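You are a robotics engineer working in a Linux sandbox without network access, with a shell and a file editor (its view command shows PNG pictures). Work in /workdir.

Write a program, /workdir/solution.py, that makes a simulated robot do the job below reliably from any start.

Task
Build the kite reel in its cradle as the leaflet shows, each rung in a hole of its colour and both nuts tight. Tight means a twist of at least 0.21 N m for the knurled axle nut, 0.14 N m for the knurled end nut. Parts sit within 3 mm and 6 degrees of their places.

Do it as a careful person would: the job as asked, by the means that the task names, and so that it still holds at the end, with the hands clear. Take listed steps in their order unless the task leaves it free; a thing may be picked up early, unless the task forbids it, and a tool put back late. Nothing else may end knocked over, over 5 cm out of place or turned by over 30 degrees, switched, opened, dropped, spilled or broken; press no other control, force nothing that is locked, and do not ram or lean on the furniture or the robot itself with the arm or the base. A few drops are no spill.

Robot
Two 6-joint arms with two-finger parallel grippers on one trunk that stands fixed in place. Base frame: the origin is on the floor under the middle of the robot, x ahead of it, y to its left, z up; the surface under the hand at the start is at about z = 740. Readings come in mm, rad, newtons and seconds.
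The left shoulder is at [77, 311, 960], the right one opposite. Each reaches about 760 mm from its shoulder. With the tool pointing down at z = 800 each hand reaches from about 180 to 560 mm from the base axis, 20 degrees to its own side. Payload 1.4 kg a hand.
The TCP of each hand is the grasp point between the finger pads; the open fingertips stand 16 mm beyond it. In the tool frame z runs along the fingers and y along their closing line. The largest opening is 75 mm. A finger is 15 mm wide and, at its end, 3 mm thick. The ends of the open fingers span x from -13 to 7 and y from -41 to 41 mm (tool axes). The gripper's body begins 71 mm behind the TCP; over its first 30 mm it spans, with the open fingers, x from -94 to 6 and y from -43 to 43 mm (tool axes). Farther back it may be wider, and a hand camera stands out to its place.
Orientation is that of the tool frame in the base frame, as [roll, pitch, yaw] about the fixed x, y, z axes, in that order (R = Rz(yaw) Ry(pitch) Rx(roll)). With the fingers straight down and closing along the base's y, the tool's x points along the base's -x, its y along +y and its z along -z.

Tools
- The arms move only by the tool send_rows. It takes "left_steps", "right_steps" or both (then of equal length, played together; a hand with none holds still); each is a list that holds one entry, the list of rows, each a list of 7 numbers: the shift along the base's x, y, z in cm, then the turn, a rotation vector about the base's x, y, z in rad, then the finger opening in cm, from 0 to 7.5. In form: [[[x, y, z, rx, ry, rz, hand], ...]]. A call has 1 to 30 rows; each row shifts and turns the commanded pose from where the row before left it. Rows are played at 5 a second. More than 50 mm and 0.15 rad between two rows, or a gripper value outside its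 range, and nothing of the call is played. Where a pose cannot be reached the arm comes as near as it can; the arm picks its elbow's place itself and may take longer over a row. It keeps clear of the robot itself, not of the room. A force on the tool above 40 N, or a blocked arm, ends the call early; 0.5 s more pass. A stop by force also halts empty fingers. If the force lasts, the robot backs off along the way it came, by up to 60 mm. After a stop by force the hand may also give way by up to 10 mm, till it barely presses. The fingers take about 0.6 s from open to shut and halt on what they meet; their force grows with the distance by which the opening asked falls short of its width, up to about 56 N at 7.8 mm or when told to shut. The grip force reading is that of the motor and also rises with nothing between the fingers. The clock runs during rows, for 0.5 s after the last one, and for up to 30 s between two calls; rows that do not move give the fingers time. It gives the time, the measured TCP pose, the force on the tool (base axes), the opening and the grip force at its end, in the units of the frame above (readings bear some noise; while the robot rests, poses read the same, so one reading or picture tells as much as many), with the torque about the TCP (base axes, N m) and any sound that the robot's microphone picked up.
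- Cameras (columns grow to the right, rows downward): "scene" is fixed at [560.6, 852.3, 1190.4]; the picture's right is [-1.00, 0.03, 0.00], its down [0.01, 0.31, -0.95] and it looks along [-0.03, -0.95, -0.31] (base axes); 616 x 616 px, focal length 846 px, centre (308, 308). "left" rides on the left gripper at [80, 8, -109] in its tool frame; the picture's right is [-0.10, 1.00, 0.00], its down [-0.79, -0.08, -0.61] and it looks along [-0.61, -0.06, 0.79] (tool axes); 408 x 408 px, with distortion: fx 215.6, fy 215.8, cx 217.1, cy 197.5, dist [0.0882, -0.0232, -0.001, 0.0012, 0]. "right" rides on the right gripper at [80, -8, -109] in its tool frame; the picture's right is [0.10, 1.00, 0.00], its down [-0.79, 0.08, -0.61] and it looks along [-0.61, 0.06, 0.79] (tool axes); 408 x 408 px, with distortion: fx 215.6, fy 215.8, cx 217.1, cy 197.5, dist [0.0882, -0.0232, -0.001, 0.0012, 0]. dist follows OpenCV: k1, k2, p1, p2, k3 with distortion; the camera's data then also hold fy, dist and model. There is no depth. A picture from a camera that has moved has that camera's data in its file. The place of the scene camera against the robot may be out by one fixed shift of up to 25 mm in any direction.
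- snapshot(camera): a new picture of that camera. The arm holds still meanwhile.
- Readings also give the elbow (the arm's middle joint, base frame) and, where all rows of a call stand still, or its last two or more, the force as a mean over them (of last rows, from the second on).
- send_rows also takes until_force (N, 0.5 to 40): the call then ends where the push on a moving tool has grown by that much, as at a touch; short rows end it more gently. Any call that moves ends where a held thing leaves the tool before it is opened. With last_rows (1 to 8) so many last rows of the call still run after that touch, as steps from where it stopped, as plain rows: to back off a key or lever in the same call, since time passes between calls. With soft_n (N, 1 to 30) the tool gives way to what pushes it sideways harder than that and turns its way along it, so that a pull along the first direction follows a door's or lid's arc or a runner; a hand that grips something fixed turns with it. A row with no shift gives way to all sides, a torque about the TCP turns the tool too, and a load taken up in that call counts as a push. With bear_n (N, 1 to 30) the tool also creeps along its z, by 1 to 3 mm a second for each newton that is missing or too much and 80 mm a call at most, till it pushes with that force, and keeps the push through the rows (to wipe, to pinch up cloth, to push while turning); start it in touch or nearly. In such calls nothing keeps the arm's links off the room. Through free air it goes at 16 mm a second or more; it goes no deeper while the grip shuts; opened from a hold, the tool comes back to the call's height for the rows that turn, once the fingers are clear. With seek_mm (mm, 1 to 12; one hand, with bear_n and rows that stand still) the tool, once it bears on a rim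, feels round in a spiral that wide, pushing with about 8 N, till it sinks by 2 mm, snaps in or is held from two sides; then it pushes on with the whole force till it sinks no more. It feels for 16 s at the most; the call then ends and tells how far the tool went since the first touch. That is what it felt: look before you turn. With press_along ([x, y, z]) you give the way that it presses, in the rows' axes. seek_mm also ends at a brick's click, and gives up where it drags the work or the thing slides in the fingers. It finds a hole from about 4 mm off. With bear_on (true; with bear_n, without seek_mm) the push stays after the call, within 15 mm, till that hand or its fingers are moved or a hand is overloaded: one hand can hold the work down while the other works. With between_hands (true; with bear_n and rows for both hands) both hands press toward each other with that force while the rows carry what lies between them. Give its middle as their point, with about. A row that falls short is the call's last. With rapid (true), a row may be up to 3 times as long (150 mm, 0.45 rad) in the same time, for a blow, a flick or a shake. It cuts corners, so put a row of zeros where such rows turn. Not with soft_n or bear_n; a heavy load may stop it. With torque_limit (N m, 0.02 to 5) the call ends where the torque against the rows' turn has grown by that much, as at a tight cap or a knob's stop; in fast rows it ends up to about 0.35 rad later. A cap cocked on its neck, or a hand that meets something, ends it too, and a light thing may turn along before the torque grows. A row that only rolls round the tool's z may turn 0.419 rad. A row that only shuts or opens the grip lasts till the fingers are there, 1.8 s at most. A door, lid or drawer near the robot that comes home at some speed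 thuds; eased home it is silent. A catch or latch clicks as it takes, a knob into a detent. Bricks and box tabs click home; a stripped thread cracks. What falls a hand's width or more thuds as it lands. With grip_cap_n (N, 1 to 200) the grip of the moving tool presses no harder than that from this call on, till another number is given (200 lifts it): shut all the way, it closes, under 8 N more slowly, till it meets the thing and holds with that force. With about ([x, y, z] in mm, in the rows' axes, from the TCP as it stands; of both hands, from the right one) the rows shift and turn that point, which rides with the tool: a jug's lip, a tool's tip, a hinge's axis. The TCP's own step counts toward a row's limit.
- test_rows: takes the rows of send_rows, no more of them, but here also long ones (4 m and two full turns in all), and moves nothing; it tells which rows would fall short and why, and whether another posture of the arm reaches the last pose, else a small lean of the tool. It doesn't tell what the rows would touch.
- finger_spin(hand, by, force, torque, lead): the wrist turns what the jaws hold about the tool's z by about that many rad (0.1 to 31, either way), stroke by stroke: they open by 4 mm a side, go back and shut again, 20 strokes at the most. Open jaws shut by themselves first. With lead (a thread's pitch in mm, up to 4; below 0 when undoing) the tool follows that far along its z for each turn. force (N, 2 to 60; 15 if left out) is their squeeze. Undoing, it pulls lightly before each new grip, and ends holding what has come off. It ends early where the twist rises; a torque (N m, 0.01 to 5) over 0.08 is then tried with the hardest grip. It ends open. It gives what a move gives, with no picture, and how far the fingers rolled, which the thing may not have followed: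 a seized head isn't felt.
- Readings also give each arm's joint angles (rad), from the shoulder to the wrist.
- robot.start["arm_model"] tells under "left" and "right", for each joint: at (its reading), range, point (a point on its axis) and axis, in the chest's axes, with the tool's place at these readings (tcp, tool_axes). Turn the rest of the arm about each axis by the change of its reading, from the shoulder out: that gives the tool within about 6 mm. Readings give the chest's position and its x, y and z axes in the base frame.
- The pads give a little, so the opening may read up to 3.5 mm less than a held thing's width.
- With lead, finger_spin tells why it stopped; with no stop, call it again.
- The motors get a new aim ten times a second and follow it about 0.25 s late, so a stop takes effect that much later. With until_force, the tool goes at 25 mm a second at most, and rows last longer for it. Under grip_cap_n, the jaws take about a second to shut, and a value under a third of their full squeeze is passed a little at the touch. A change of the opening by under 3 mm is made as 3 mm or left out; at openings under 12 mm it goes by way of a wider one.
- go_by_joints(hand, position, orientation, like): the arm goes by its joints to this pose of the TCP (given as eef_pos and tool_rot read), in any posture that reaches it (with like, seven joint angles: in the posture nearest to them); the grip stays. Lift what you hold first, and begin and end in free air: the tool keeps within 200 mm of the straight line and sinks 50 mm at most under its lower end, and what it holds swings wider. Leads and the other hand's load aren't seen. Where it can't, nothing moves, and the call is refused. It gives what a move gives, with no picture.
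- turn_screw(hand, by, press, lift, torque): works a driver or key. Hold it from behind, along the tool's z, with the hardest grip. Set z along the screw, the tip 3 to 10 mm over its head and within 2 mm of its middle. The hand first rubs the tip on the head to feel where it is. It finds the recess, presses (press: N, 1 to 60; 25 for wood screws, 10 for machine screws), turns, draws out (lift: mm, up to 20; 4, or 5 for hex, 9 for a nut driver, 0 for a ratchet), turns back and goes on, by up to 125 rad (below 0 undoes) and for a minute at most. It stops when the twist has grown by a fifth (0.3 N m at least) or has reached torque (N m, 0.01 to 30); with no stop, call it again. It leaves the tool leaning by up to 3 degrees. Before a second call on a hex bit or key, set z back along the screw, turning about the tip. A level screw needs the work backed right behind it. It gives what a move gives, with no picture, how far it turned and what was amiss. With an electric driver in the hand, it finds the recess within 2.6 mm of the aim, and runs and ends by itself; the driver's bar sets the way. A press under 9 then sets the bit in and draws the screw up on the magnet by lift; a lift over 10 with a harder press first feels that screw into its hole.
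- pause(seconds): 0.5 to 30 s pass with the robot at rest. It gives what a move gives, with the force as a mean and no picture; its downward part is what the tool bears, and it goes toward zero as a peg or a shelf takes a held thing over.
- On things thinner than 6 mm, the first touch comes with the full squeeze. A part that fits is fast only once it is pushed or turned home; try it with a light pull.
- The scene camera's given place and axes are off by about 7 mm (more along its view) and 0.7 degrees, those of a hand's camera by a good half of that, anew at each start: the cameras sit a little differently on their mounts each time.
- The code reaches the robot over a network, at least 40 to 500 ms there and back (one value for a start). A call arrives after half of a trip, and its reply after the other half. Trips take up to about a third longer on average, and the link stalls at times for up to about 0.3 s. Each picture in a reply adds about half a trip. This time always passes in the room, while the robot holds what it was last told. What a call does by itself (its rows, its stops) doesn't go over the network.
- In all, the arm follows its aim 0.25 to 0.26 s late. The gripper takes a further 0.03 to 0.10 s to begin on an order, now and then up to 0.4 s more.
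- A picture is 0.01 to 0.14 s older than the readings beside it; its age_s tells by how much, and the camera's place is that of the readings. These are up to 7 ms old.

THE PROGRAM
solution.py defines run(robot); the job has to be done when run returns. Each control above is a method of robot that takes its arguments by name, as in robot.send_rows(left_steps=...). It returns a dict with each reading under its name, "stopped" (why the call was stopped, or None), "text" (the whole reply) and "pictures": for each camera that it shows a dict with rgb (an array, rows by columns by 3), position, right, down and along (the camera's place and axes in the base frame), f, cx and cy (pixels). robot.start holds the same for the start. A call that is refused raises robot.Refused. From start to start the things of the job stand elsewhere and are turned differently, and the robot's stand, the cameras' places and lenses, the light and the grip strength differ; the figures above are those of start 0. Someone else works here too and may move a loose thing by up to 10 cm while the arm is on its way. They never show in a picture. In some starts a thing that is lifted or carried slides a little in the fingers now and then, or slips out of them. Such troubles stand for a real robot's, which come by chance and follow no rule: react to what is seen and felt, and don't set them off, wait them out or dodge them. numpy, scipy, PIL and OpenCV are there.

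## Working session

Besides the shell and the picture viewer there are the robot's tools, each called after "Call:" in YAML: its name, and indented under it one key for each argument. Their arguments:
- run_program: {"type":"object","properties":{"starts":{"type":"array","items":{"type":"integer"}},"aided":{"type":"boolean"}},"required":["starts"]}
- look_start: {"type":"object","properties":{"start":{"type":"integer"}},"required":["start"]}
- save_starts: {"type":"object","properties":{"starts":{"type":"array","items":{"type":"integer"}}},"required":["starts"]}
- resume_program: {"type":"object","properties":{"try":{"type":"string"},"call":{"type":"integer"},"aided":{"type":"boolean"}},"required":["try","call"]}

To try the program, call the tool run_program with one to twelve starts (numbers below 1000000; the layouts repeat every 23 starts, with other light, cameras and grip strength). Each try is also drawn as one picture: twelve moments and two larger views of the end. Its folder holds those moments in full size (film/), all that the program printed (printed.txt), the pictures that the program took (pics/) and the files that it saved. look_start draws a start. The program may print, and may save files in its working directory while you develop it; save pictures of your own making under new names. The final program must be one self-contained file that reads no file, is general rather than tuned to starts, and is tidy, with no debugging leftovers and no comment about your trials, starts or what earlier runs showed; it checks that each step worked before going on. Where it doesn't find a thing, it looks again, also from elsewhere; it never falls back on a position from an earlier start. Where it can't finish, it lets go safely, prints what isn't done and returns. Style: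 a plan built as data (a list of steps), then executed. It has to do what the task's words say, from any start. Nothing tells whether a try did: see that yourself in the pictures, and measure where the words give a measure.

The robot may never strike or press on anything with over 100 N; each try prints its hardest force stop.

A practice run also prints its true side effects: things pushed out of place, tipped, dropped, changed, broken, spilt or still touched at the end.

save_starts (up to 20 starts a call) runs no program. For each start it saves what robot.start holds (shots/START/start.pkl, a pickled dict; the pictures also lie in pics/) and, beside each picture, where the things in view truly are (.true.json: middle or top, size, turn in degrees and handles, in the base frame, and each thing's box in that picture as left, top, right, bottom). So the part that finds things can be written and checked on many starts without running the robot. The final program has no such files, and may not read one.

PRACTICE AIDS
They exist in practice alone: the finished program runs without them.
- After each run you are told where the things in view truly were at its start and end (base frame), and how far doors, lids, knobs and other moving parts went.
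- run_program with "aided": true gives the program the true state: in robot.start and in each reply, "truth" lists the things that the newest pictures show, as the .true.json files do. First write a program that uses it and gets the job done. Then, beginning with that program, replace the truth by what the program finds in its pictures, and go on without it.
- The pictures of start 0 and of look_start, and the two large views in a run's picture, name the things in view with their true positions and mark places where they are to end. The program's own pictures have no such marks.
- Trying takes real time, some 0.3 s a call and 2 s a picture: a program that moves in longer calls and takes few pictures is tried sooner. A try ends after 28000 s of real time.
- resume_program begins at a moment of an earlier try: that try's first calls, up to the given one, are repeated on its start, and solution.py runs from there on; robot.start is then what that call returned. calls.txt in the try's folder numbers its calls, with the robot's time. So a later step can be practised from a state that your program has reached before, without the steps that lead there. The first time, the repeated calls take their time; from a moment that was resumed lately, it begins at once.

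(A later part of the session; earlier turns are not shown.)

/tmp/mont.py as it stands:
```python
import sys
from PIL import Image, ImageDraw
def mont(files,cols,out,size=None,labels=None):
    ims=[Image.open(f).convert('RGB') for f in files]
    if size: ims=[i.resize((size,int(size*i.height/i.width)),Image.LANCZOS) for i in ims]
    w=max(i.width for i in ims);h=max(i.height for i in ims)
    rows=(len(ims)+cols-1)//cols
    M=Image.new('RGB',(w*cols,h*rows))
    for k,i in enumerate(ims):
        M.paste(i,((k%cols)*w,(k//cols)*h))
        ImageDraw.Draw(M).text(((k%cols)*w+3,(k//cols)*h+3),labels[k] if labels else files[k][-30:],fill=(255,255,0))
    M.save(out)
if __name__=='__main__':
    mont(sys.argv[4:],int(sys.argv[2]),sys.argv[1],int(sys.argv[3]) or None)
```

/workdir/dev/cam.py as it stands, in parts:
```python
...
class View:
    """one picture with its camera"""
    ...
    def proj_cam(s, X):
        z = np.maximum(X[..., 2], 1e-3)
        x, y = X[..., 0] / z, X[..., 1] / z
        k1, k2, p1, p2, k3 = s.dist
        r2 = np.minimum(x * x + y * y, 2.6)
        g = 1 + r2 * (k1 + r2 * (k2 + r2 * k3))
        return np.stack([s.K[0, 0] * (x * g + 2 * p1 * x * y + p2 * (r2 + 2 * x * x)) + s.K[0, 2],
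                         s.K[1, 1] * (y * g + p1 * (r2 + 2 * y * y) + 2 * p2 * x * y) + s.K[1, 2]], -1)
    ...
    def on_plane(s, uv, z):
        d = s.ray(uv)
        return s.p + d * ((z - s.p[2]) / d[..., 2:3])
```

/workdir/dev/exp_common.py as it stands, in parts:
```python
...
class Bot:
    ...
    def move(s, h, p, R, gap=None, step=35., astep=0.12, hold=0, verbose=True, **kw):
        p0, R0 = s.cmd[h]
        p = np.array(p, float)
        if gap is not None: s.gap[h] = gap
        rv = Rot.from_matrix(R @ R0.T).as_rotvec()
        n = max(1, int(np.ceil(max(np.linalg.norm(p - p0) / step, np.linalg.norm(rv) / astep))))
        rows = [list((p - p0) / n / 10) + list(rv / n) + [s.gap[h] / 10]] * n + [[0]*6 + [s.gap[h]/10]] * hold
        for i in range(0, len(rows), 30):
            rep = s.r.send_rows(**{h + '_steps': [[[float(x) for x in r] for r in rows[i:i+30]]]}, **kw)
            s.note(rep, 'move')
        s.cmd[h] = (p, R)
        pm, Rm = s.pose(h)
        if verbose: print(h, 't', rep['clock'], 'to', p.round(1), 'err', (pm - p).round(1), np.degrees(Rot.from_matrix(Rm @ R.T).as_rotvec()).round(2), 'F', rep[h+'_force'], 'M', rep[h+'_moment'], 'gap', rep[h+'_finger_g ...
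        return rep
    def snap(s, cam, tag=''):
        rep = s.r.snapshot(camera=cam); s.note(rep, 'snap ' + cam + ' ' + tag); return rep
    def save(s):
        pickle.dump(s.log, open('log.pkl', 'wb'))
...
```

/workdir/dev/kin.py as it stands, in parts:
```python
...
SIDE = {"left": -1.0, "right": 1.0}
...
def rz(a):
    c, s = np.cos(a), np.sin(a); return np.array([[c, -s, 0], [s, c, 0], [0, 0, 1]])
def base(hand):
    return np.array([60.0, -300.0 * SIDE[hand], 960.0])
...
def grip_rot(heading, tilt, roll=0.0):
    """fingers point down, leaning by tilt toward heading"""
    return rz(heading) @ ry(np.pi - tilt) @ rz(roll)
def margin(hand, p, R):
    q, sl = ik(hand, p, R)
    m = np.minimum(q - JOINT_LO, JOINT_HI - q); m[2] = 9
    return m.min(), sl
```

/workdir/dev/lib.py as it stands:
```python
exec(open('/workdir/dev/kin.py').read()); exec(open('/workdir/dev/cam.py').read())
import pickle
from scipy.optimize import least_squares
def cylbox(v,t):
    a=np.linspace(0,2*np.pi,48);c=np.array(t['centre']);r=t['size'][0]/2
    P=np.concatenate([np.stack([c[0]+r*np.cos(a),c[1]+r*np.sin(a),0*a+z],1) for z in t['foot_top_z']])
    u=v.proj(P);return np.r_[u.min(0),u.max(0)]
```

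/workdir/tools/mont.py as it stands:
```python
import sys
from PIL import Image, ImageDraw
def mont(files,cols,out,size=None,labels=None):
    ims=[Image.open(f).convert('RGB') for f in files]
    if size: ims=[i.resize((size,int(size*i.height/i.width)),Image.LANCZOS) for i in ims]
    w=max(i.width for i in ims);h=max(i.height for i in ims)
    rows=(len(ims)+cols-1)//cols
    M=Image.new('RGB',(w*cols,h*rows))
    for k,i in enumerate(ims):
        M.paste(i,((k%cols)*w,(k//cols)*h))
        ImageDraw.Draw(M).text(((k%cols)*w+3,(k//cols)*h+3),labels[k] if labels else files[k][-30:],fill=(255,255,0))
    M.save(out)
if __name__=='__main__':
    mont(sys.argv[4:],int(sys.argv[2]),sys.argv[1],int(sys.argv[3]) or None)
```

View /tmp/a.png

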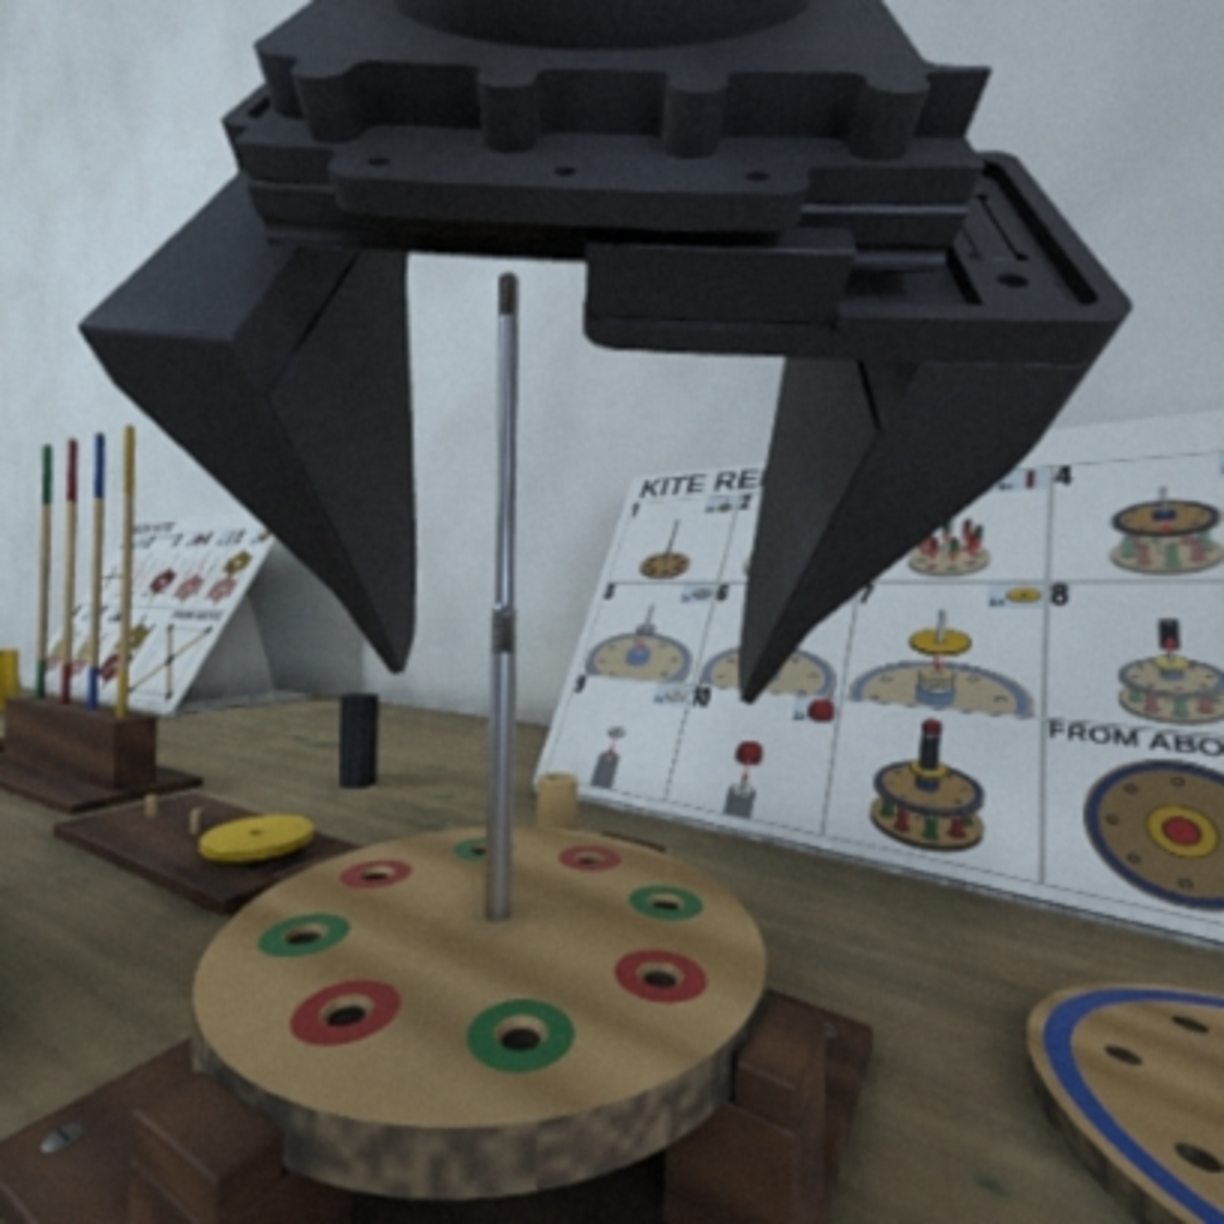

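```bash
cd /workdir && cat > dev/e2.py <<'E'
def run(robot):
    b = Bot(robot)
    rng = np.random.default_rng(1)
    C = np.array([585., 35., 800.])
    for h in ('right', 'left'):
        home = b.cmd[h]
        n = 0
        B = base(h); h0 = np.arctan2(C[1]-B[1], C[0]-B[0])
        b.move(h, B + rz(h0) @ [330, 0, 0], grip_rot(h0, 0.3))
        while n < 24:
            tilt = rng.uniform(0, 1.0); head = h0 + rng.uniform(-0.7, 0.7); roll = rng.uniform(-0.4, 0.4) * (n % 2)
            R = grip_rot(head, tilt, roll)
            dist = rng.uniform(190, 330)
            camR = R @ np.array([[0.097*SIDE[h], 0.995, 0], [-0.787, 0.077*SIDE[h], -0.612], [-0.61, 0.06*SIDE[h], 0.79]]).T
            d = np.array([rng.uniform(-0.35, 0.35), rng.uniform(-0.55, -0.3), 1]); d /= np.linalg.norm(d)
            p = C - camR @ d * dist - R @ np.array([80, -8*SIDE[h], -109.])
            m, sl = margin(h, p, R)
            if m < 0.1 or sl < 8 or p[2] < 870 or (np.hypot(*(p-C)[:2]) < 95) or (rz(-h0)@(p-C))[0]>-80: continue
            b.move(h, p, R); b.snap(h); n += 1
            if n % 6 == 0:
                for dd in ([15, 0, 0], [0, 15, 0], [0, -15, 0], [0, 0, 15], [0,0,-15]):
                    if n != 12: break
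                    b.move(h, p + rz(h0) @ dd, R); b.move(h, p, R); b.snap(h, 'rep')
        b.move(h, B + rz(h0) @ [330, 0, 0], grip_rot(h0, 0.3))
        b.move(h, B + np.array([250, 0, 30]), grip_rot(0, 0.1))
    b.snap('scene')
    b.save()
E
cat dev/kin.py dev/exp_common.py dev/e2.py > solution.py
```

```text
(no output)
```

Call:
run_program:
  starts: [7,30]
  aided: true

```text
start 7: the program ran to its end; ended at 166 s after 133 calls; force stops 0; side effects: none; picture: runs/005_start7/film.png
truly, at the start (base frame, mm): red rung middle [454.0, 353.0, 782.0], turned -102.0 degrees; green rung middle [445.0, 312.0, 782.0], turned -102.0 degrees; red rung middle [427.0, 230.0, 782.0], turned -102.0 degrees; green rung middle [483.0, 261.0, 782.0], turned -102.0 degrees; red rung middle [492.0, 302.0, 782.0], turned -102.0 degrees; green rung middle [436.0, 271.0, 782.0], turned -102.0 degrees; red rung middle [474.0, 220.0, 782.0], turned -102.0 degrees; green rung middle [501.0, 343.0, 782.0], turned -102.0 degrees; top cheek middle [681.0, -154.0, 752.0], turned -98.0 degrees; hub tube middle [712.0, 125.0, 765.0], turned 72.0 degrees; steel washer middle [481.0, -115.0, 757.0], turned -93.0 degrees; finger guard middle [625.0, 255.0, 757.0], turned -91.0 degrees; rubber sleeve middle [758.0, 342.0, 775.0], turned -146.0 degrees; nylon washer middle [477.0, -215.0, 757.0], turned -93.0 degrees; knurled axle nut middle [561.0, -264.0, 747.0], turned -16.0 degrees; knurled end nut middle [377.0, -191.0, 749.0], turned 109.0 degrees
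truly, at the end (base frame, mm): red rung middle [454.0, 353.0, 782.0], turned -102.0 degrees; green rung middle [445.0, 312.0, 782.0], turned -102.0 degrees; red rung middle [427.0, 230.0, 782.0], turned -102.0 degrees; green rung middle [483.0, 261.0, 782.0], turned -102.0 degrees; red rung middle [492.0, 302.0, 782.0], turned -102.0 degrees; green rung middle [436.0, 271.0, 782.0], turned -102.0 degrees; red rung middle [474.0, 220.0, 782.0], turned -102.0 degrees; green rung middle [501.0, 343.0, 782.0], turned -102.0 degrees; top cheek middle [681.0, -154.0, 752.0], turned -98.0 degrees; hub tube middle [712.0, 125.0, 765.0], turned 72.0 degrees; steel washer middle [481.0, -115.0, 757.0], turned -93.0 degrees; finger guard middle [625.0, 255.0, 757.0], turned -91.0 degrees; rubber sleeve middle [758.0, 342.0, 775.0], turned -146.0 degrees; nylon washer middle [477.0, -215.0, 757.0], turned -93.0 degrees; knurled axle nut middle [561.0, -264.0, 747.0], turned -16.0 degrees; knurled end nut middle [377.0, -191.0, 749.0], turned 109.0 degrees
.0 None []
left t 126.9 to [419.7  39.7 947.5] err [ 0.9 -0.6 -0.8] [0.12 0.13 0.18] F [0.1, 0.0, -0.5] M [-0.01, -0.05, 0.01] gap 75.1 0.1 None []
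left t 128.0 to [419.7  39.7 932.5] err [-0.6 -1.3  1.3] [0.12 0.13 0.07] F [0.3, -0.8, 1.5] M [-0.03, 0.0, 0.02] gap 75.1 0.1 None []
left t 129.6 to [419.7  39.7 917.5] err [ 0.4 -1.2  1. ] [0.09 0.02 0.07] F [-0.2, -0.5, -0.3] M [0.0, 0.03, 0.03] gap 75.1 0.0 None []
left t 130.7 to [419.7  39.7 932.5] err [ 0.3 -1.5 -1. ] [0.12 0.13 0.07] F [-0.4, -0.3, 0.1] M [-0.02, -0.05, 0.02] gap 75.1 0.1 None []
left t 132.7 to [475.8 108.8 946. ] err [-0.7 -3.6  1.2] [-0.14 -0.39  0.16] F [-1.8, 0.2, -0.9] M [0.0, -0.01, 0.04] gap 75.1 0.1 None []
left t 134.7 to [419.7  42.1 899.2] err [-2.1 -1.7  1.9] [ 0.05  0.07 -0.03] F [0.1, -1.4, 1.1] M [0.04, 0.04, -0.04] gap 75.1 0.1 None []
left t 137.1 to [452.8  93.9 922.7] err [-0.4 -0.1  1. ] [ 0.25 -0.14 -0.05] F [-0.4, 0.2, -0.4] M [0.0, 0.0, 0.02] gap 75.1 0.0 None []
left t 139.9 to [451.2  71.2 946. ] err [ 0.4 -0.8  0.3] [ 0.03 -0.03  0.42] F [-2.9, -0.1, -1.5] M [0.03, -0.03, 0.01] gap 75.1 0.1 None []
left t 142.3 to [528.1 130.4 901.6] err [ 0.1 -2.6 -0.9] [-0.13 -0.31  0.39] F [0.0, 1.2, 1.4] M [0.02, 0.04, 0.04] gap 75.1 0.0 None []
left t 144.5 to [469.2  58.6 940.5] err [ 0.1  0.1 -0.7] [ 0.18 -0.1  -0.03] F [0.7, 0.3, 0.0] M [0.02, -0.01, -0.02] gap 75.1 0.0 None []
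left t 146.5 to [493.4 126.3 948.2] err [-1.1 -0.5 -0.4] [0.16 0.22 0.02] F [1.1, -1.0, 0.1] M [-0.04, 0.0, -0.05] gap 75.1 0.0 None []
left t 149.6 to [509.   97.2 943.4] err [-0.1 -1.2  0.9] [ 0.04 -0.06  0.21] F [-0.9, -0.2, -1.3] M [-0.02, -0.07, -0.02] gap 75.1 0.0 None []
left t 152.3 to [461.  -17.5 896.7] err [-0.1 -1.1  0.7] [0.05 0.15 0.3 ] F [-2.8, 2.0, -0.9] M [-0.03, -0.04, 0.05] gap 75.1 0.0 None []
left t 155.2 to [460.1  99.7 897.2] err [-0.5 -1.6  0.8] [ 0.04  0.07 -0.1 ] F [2.8, -1.7, -0.4] M [0.0, 0.07, -0.05] gap 75.1 0.0 None []
left t 158.1 to [521.5 122.6 912.6] err [ 1.9 -0.6  1.2] [-0.01 -0.25  0.48] F [-3.2, 1.2, 0.0] M [-0.01, -0.04, 0.03] gap 75.1 0.1 None []
left t 160.7 to [437.6 102.7 921.5] err [ 0.3 -1.2 -0.7] [-0.15 -0.05  0.47] F [3.4, -1.7, 0.0] M [-0.01, 0.05, 0.03] gap 75.1 0.0 None []
left t 163.3 to [354.6 151.3 960. ] err [ 1.3 -1.8 -1. ] [-0.03 -0.24  0.02] F [0.5, -1.0, -0.3] M [0.0, -0.01, -0.02] gap 75.1 0.2 None []
left t 165.2 to [310. 300. 990.] err [ 1.6 -1.5 -2.1] [ 0.26 -0.17  0.12] F [0.1, -0.3, -1.2] M [0.03, -0.03, 0.0] gap 75.1 0.1 None []

start 30: the program ran to its end; ended at 128 s after 133 calls; force stops 0; side effects: none; picture: runs/005_start30/film.png
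truly, at the start (base frame, mm): red rung middle [454.0, 353.0, 782.0], turned -102.0 degrees; green rung middle [445.0, 312.0, 782.0], turned -102.0 degrees; red rung middle [427.0, 230.0, 782.0], turned -102.0 degrees; green rung middle [483.0, 261.0, 782.0], turned -102.0 degrees; red rung middle [492.0, 302.0, 782.0], turned -102.0 degrees; green rung middle [436.0, 271.0, 782.0], turned -102.0 degrees; red rung middle [474.0, 220.0, 782.0], turned -102.0 degrees; green rung middle [501.0, 343.0, 782.0], turned -102.0 degrees; top cheek middle [681.0, -154.0, 752.0], turned -98.0 degrees; hub tube middle [712.0, 125.0, 765.0], turned 72.0 degrees; steel washer middle [481.0, -115.0, 757.0], turned -93.0 degrees; finger guard middle [625.0, 255.0, 757.0], turned -91.0 degrees; rubber sleeve middle [758.0, 342.0, 775.0], turned -146.0 degrees; nylon washer middle [477.0, -215.0, 757.0], turned -93.0 degrees; knurled axle nut middle [561.0, -264.0, 747.0], turned -16.0 degrees; knurled end nut middle [377.0, -191.0, 749.0], turned 109.0 degrees
truly, at the end (base frame, mm): red rung middle [427.0, 230.0, 782.0], turned -102.0 degrees; green rung middle [436.0, 271.0, 782.0], turned -102.0 degrees; top cheek middle [681.0, -154.0, 752.0], turned -98.0 degrees; hub tube middle [712.0, 125.0, 765.0], turned 72.0 degrees; steel washer middle [481.0, -115.0, 757.0], turned -93.0 degrees; rubber sleeve middle [758.0, 342.0, 775.0], turned -146.0 degrees; nylon washer middle [477.0, -215.0, 757.0], turned -93.0 degrees; knurled axle nut middle [561.0, -264.0, 747.0], turned -16.0 degrees; knurled end nut middle [377.0, -191.0, 749.0], turned 109.0 degrees; rung stand middle [464.0, 286.0, 748.0], turned -102.0 degrees; nut board middle [478.0, -190.0, 747.0], turned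 -93.0 degrees; end cap middle [462.0, 464.0, 759.0], turned -90.0 degrees; end cap middle [462.0, 508.0, 759.0], turned -90.0 degrees; end cap middle [462.0, 552.0, 759.0], turned -90.0 degrees; parts board middle [490.0, 530.0, 752.0], turned -90.0 degrees; peg board middle [626.0, 308.0, 750.0], turned -91.0 degrees
ft t 98.5 to [419.7  39.7 947.5] err [-1.5 -2.5 -1.4] [ 0.2   0.23 -0.12] F [0.4, 0.7, -1.5] M [-0.07, -0.01, 0.0] gap 75.1 0.0 None []
left t 99.3 to [419.7  39.7 932.5] err [-0.8 -1.8  0.7] [ 0.05  0.03 -0.09] F [-0.7, 0.6, 0.2] M [0.04, 0.02, 0.0] gap 75.1 0.0 None []
left t 100.4 to [419.7  39.7 917.5] err [-1.2 -1.5  0.9] [ 0.09  0.14 -0.09] F [0.2, -0.1, 0.7] M [0.0, 0.0, -0.01] gap 75.1 0.0 None []
left t 101.2 to [419.7  39.7 932.5] err [-0.6 -1.9 -0.7] [ 0.09  0.14 -0.09] F [0.5, -1.3, -1.4] M [0.0, -0.06, -0.02] gap 75.1 0.2 None []
left t 102.8 to [475.8 108.8 946. ] err [ 1.7 -0.2  1. ] [-0.26 -0.32  0.32] F [-2.8, 0.7, -1.1] M [-0.02, -0.04, -0.01] gap 75.1 0.0 None []
left t 104.3 to [419.7  42.1 899.2] err [-1.2 -1.3 -0.5] [ 0.16  0.19 -0.08] F [-0.9, 1.3, 0.5] M [0.01, 0.0, -0.03] gap 75.1 0.1 None []
left t 106.2 to [452.8  93.9 922.7] err [-0.2 -0.5  0.7] [ 0.17 -0.15 -0.3 ] F [-0.3, 0.7, -0.5] M [0.01, -0.06, 0.04] gap 75.1 0.0 None []
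left t 108.5 to [451.2  71.2 946. ] err [-0.4 -1.1  0. ] [ 0.1  -0.08 -0.09] F [1.8, -0.8, 0.7] M [-0.03, 0.05, 0.0] gap 75.1 0.1 None []
left t 110.2 to [528.1 130.4 901.6] err [ 0.1 -0.6 -0.1] [ 0.26 -0.36  0.01] F [-3.2, -0.2, -1.1] M [0.03, -0.01, 0.01] gap 75.1 0.0 None []
left t 112.0 to [469.2  58.6 940.5] err [-1.2 -1.8 -0.3] [0.05 0.02 0.05] F [3.2, -1.1, -0.1] M [-0.02, 0.03, 0.0] gap 75.1 0.1 None []
left t 113.5 to [493.4 126.3 948.2] err [-1.4 -1.8 -1.6] [ 0.16  0.36 -0.52] F [-1.5, 0.7, -0.6] M [0.01, -0.01, 0.01] gap 75.1 0.0 None []
left t 116.0 to [509.   97.2 943.4] err [ 1.  -0.5  1.1] [-0.03 -0.15 -0.08] F [-2.2, 1.3, -1.3] M [-0.03, -0.06, -0.01] gap 75.1 0.0 None []
left t 118.0 to [461.  -17.5 896.7] err [-0.5 -1.   1.3] [-0.06  0.06  0.11] F [0.2, 0.8, 1.1] M [0.01, 0.03, -0.02] gap 75.1 0.0 None []
left t 120.1 to [460.1  99.7 897.2] err [ 1.  -1.3 -0. ] [ 0.23  0.4  -0.19] F [-0.9, 0.3, -0.7] M [0.01, -0.02, -0.02] gap 75.1 0.1 None []
left t 122.4 to [521.5 122.6 912.6] err [ 1.6 -1.7 -0.1] [0.09 0.02 0.19] F [-3.6, 1.2, -1.1] M [0.01, -0.02, 0.05] gap 75.1 0.0 None []
left t 124.4 to [437.6 102.7 921.5] err [ 2.4  0.4 -0.5] [-0.01  0.04  0.07] F [0.0, -0.1, -0.2] M [-0.02, -0.02, -0.01] gap 75.1 0.0 None []
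left t 126.5 to [354.6 151.3 960. ] err [ 2.  -0.4 -0.8] [-0.08  0.04 -0.26] F [1.4, 0.7, 0.3] M [-0.01, -0.04, -0.03] gap 75.1 0.0 None []
left t 128.2 to [310. 300. 990.] err [ 2.  -0.7 -1.7] [ 0.03 -0.06  0.15] F [0.7, -0.1, -1.0] M [0.0, -0.02, 0.05] gap 75.1 0.1 None []
```

```bash
cd /workdir; cat > dev/fit0.py <<'E'
exec(open('/workdir/dev/lib.py').read())
def classes(rgb):
    f=cv2.GaussianBlur(rgb.astype(np.float32),(0,0),0.7)
    r,g,b=f[...,0],f[...,1],f[...,2]; s=f.sum(-1)+20
    return (r-1.15*g-0*b)/s-0.5*np.maximum(g-b,0)/s, (g-r)/s
def rings(v):
    red,green=classes(v.rgb); out=[]
    for k,m in enumerate((red>0.12,green>0.06)):
        cs,_=cv2.findContours(m.astype(np.uint8),cv2.RETR_EXTERNAL,cv2.CHAIN_APPROX_NONE)
        for c in cs:
            h=cv2.convexHull(c); M=cv2.moments(h)
            if M['m00']>8: out.append((k,M['m10']/M['m00'],M['m01']/M['m00'],M['m00']))
    return np.array(out)
def samp(img,uv):
    return cv2.remap(img,uv[...,0].astype(np.float32),uv[...,1].astype(np.float32),cv2.INTER_CUBIC,borderMode=cv2.BORDER_REPLICATE)
def edges(v,pts,nrm,member,thr,reach):
    t=np.arange(-reach-2,reach+2.01,0.5)
    uv=pts[:,None]+t[None,:,None]*nrm[:,None]
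    c=samp(v.rgb.astype(np.float32),uv); m=samp(member,uv)
    g=np.linalg.norm(c[:,2:]-c[:,:-2],axis=-1); g=np.pad(g,((0,0),(1,1)))
    gate=np.zeros_like(g); gate[:,3:-3]=(m[:,:-6]>thr)*(m[:,6:]<thr)
    sc=g*gate; sc[:,:4]=0; sc[:,-4:]=0
    i=sc.argmax(1); n=np.arange(len(i)); i=np.clip(i,2,len(t)-3)
    a,b,d=g[n,i-1],g[n,i],g[n,i+1]
    ok=(sc[n,i]>4)&(b>=a)&(b>=d)&(pts.min(1)>3)&(pts.max(1)<v.rgb.shape[0]-4)
    off=t[i]+0.5*0.5*(a-d)/np.minimum(a-2*b+d,-1e-6)
    return pts+nrm*off[:,None],ok
RH,RR=50.,11.
ang=np.arange(8)*np.pi/4
def holes(): return np.stack([RH*np.cos(ang),RH*np.sin(ang),0*ang],1)
def fit_rings(v,C0,yaw0=None):
    B=rings(v); P=v.on_plane(B[:,1:3],C0[2]); near=np.linalg.norm(P[:,:2]-C0[:2],axis=1)<95
    B,P=B[near],P[near]; best=(0,)
    H=holes()[:,0]+1j*holes()[:,1]; Z=P[:,0]+1j*P[:,1]
    for i in range(len(B)):
        for j in range(len(B)):
            for k in (1,2,3):
                a=int(B[i,0]); b=a+k
                if i==j or b%2!=B[j,0]: continue
                s=(Z[j]-Z[i])/(H[b]-H[a])
                if not 0.8<abs(s)<1.25: continue
                Q=Z[i]+s*(H-H[a]); D=np.abs(Q[:,None]-Z[None])+99*((np.arange(8)%2)[:,None]!=B[None,:,0])
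                sc=np.maximum(0,1-D.min(1)/12).sum()
                if sc>best[0]: best=(sc,D.argmin(1),D.min(1)<10,np.angle(s),Z[i]-s*H[a])
    if best[0]<3.5: return None
    _,idx,ok,yaw,c=best
    if yaw0 is not None:
        k=int(np.round((yaw0-yaw)/(np.pi/2))); yaw+=k*np.pi/2; idx=np.roll(idx,-2*k); ok=np.roll(ok,-2*k)
    R0=v.R.T@rz(yaw); t0=v.R.T@(np.array([c.real,c.imag,C0[2]])-v.p)
    def T(x): return Rot.from_rotvec(x[:3]).as_matrix()@R0, t0+x[3:6]
    def f(x):
        R,t=T(x); return np.r_[(v.proj_cam(holes()[ok]@R.T+t)-B[idx[ok],1:3]).ravel(),x[:3]*5]
    x=least_squares(f,np.zeros(6),loss='soft_l1').x; x=np.r_[x,RR]
    mem=classes(v.rgb); a=np.linspace(0,2*np.pi,28,endpoint=False); U=np.stack([np.cos(a),np.sin(a),0*a],1); Tn=np.stack([-np.sin(a),np.cos(a),0*a],1)
    for reach in (3,2,1.5):
        R,t=T(x); E=[];N=[];Hs=[];Us=[]
        for k in range(8):
            X=holes()[k]+x[6]*U; u=v.proj_cam(X@R.T+t); d=v.proj_cam((X+0.1*Tn)@R.T+t)-u; n=np.stack([d[:,1],-d[:,0]],1); n/=np.linalg.norm(n,axis=1,keepdims=True)
            n*=np.sign(((u-u.mean(0))*n).sum(1))[:,None]
            e,o=edges(v,u,n,mem[k%2],(0.10,0.03)[k%2],reach)
            E+=[e[o]];N+=[n[o]];Hs+=[np.tile(holes()[k],(o.sum(),1))];Us+=[U[o]]
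        E,N,Hs,Us=map(np.concatenate,(E,N,Hs,Us))
        def f(x):
            R,t=T(x); return ((v.proj_cam((Hs+x[6]*Us)@R.T+t)-E)*N).sum(1)
        s=least_squares(f,x,loss='cauchy',f_scale=0.4); x=s.x
    R,t=T(x); res=f(x)
    cov=np.linalg.inv(s.jac.T@s.jac)*0.2**2
    return dict(R=R,t=t,rr=x[6],n=len(E),rms=1.48*np.median(abs(res)),cov=cov,yaw=yaw)
def load(run):
    L=pickle.load(open(f'/workdir/runs/{run}/log.pkl','rb')); st={}; out=[]
    for tag,r in L:
        if 'snap' in tag:
            for c,p in r['pictures'].items(): out.append((c,tag,View(p),dict(st)))
        else: st=r
    return out
if __name__=='__main__':
  for run in ('005_start7','005_start30'):
    D=[];y0=None
    for c,tag,v,st in load(run):
        if c=='scene': continue
        r=fit_rings(v,np.array([585,35,800.]),y0)
        if r is None: print('none'); continue
        if y0 is None: y0=r['yaw']
        Rw=v.R@r['R']; pw=v.p+v.R@r['t']
        if run=='005_start7' and c=='right': print(c,tag[-3:],r['n'],round(r['rms'],2),round(r['rr'],2),pw.round(1),np.degrees(Rot.from_matrix(Rw@rz(-y0)).as_rotvec()).round(2),np.degrees(np.sqrt(np.diag(r['cov'])[:3])).round(2))
        D.append((c,tag,v,st,r))
    pickle.dump([(c,tag,v.p,v.R,st,r) for c,tag,v,st,r in D],open(f'/tmp/{run}.pkl','wb'))
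E
python3 dev/fit0.py
```

```text
right ht  223 0.1 10.72 [570.4  43.8 805.2] [-0.73 -1.39 -0.63] [0.07 0.06 0.05]
right ht  210 0.09 10.75 [561.9  44.1 801.7] [-2.71  0.45 -0.63] [0.06 0.06 0.05]
none
right ht  223 0.11 10.79 [571.3  44.2 803.7] [-2.44 -1.2  -1.13] [0.04 0.04 0.04]
none
right ht  213 0.11 10.73 [568.1  47.2 804.6] [-2.82 -1.13 -1.22] [0.05 0.05 0.04]
none
right ht  200 0.11 10.74 [570.5  34.3 794.6] [-1.78 -2.4  -1.71] [0.04 0.04 0.04]
right ht  207 0.09 10.75 [559.4  40.1 797.2] [-3.68  0.53 -1.62] [0.05 0.05 0.04]
right ht  218 0.1 10.76 [567.3  38.6 799.7] [-1.86 -1.23 -0.77] [0.06 0.06 0.05]
right ht  208 0.08 10.8 [571.6  46.1 805.1] [-0.78 -1.86 -0.94] [0.05 0.05 0.04]
right ht  223 0.11 10.75 [562.7  40.3 800.5] [-2.84 -0.1  -0.89] [0.06 0.06 0.05]
right rep 220 0.1 10.72 [562.5  40.9 801. ] [-2.8  -0.13 -0.82] [0.06 0.06 0.05]
right rep 222 0.11 10.73 [563.   39.9 801.2] [-2.86 -0.12 -0.97] [0.06 0.06 0.05]
right rep 222 0.09 10.75 [562.8  40.3 800.5] [-2.85 -0.12 -0.9 ] [0.06 0.06 0.05]
right rep 221 0.11 10.72 [562.7  40.5 800.8] [-2.79 -0.14 -0.86] [0.06 0.06 0.05]
right rep 220 0.09 10.74 [562.3  41.1 800.8] [-2.84 -0.14 -0.8 ] [0.06 0.06 0.05]
right ht  204 0.12 10.76 [567.5  45.  805. ] [-3.36  0.09 -1.47] [0.05 0.05 0.04]
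right ht  180 0.12 10.78 [557.   42.9 792.7] [-3.62  0.7  -1.54] [0.05 0.05 0.04]
right ht  199 0.11 10.69 [568.   36.9 798.5] [-1.14 -1.75 -0.9 ] [0.06 0.06 0.05]
right ht  221 0.11 10.74 [568.7  42.3 802.5] [-2.64 -0.93 -1.16] [0.05 0.05 0.04]
right ht  213 0.09 10.78 [565.6  36.1 798.4] [-2.3  -1.18 -0.94] [0.05 0.05 0.04]
right ht  137 0.1 10.74 [568.2  42.2 797.2] [-1.93 -2.09 -1.38] [0.05 0.07 0.04]
right ht  157 0.12 10.71 [571.1  38.7 796.9] [-1.18 -2.62 -1.55] [0.05 0.06 0.05]
none
right ht  217 0.11 10.77 [573.6  39.7 801.3] [-1.02 -2.48 -1.56] [0.04 0.04 0.04]
right ht  217 0.11 10.79 [561.   40.2 794.8] [-3.41 -0.14 -1.41] [0.04 0.04 0.04]
none
right ht  211 0.1 10.76 [568.4  39.8 800.4] [-3.11 -1.53 -2.18] [0.04 0.04 0.04]
none
none
none
none
none
none
none
none
none
none
none
none
none
none
none
none
```

```bash
cd /workdir; python3 tools/mont.py /tmp/a.png 8 230 $(for i in $(seq 0 19); do echo shots/$i/pics/000_right.png shots/$i/pics/000_left.png; done); python3 - <<'E'
import numpy as np
from PIL import Image
for i in range(0,40,2):
    o=''
    for c in ('right','left'):
        a=np.array(Image.open(f'/workdir/shots/{i}/pics/000_{c}.png').convert('RGB')).astype(float)
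        m=a[335:385,130:300].reshape(-1,3).mean(0); o+=' %s %s'%(m.round(),(m/m[1]).round(2))
    print(i,o)
E
```

```text
0  [45. 43. 42.] [1.04 1.   0.98] [67. 63. 61.] [1.07 1.   0.98]
2  [57. 55. 54.] [1.03 1.   0.99] [49. 48. 49.] [1.02 1.   1.02]
4  [63. 60. 59.] [1.04 1.   0.98] [60. 56. 55.] [1.07 1.   0.98]
6  [61. 57. 54.] [1.08 1.   0.94] [57. 52. 49.] [1.08 1.   0.94]
8  [52. 50. 47.] [1.04 1.   0.94] [54. 49. 46.] [1.1  1.   0.93]
10  [53. 51. 48.] [1.05 1.   0.94] [51. 48. 45.] [1.06 1.   0.95]
12  [59. 61. 63.] [0.98 1.   1.04] [66. 68. 69.] [0.97 1.   1.01]
14  [56. 53. 50.] [1.06 1.   0.95] [43. 45. 46.] [0.96 1.   1.03]
16  [60. 60. 59.] [1.01 1.   0.99] [52. 49. 49.] [1.06 1.   0.99]
18  [63. 60. 61.] [1.04 1.   1.01] [61. 64. 66.] [0.96 1.   1.04]
20  [52. 50. 50.] [1.04 1.   1.01] [52. 51. 53.] [1.02 1.   1.04]
22  [44. 44. 45.] [1.   1.   1.03] [46. 48. 51.] [0.97 1.   1.06]
24  [57. 53. 50.] [1.08 1.   0.96] [43. 44. 44.] [0.98 1.   1.01]
26  [51. 49. 50.] [1.04 1.   1.  ] [49. 46. 45.] [1.07 1.   0.98]
28  [45. 43. 44.] [1.04 1.   1.02] [50. 50. 51.] [1.   1.   1.02]
30  [58. 56. 54.] [1.03 1.   0.97] [61. 59. 59.] [1.03 1.   0.99]
32  [52. 50. 50.] [1.03 1.   1.  ] [50. 49. 48.] [1.01 1.   0.97]
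34  [41. 43. 44.] [0.97 1.   1.03] [51. 50. 52.] [1.02 1.   1.02]
36  [40. 46. 50.] [0.87 1.   1.08] [49. 47. 47.] [1.02 1.   0.98]
38  [68. 63. 62.] [1.08 1.   0.99] [59. 58. 60.] [1.02 1.   1.04]
```

View /tmp/a.png

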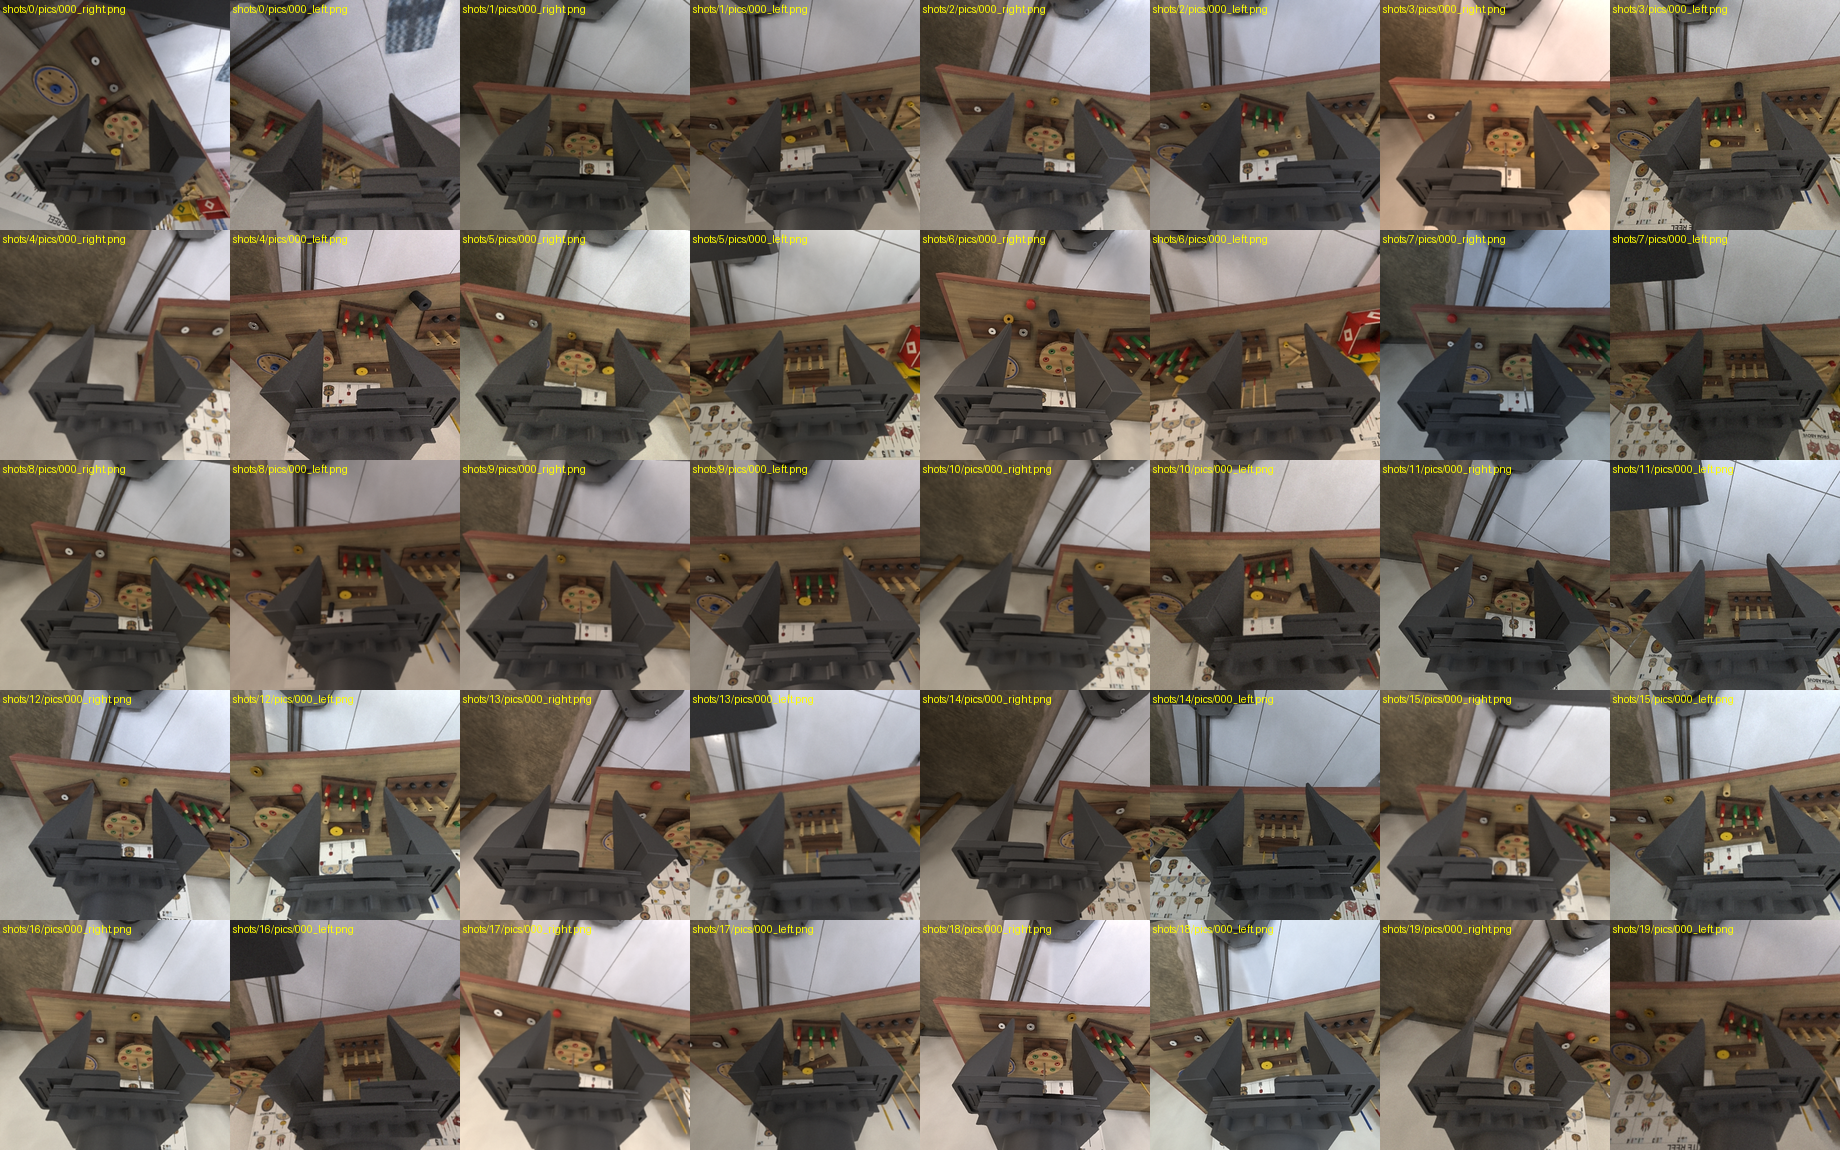

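```bash
cd /workdir; python3 - <<'E'
import sys; sys.argv=['x']; __name__='x'
exec(open('/workdir/dev/fit0.py').read())
ims=[]
for run,idx in (('005_start7',[2,4,32,35]),('005_start30',[2,4,32,35])):
    D=load(run)
    for i in idx:
        v=D[i][2]; r,g=classes(v.rgb)
        ims.append(np.vstack([v.rgb,np.stack([np.clip(r*1000,0,255),np.clip(g*1500,0,255),0*r],-1).astype(np.uint8)]))
cv2.imwrite('/tmp/a.png',np.vstack([np.hstack(ims[:4]),np.hstack(ims[4:])])[...,::-1])
E
```

```text
(no output)
```

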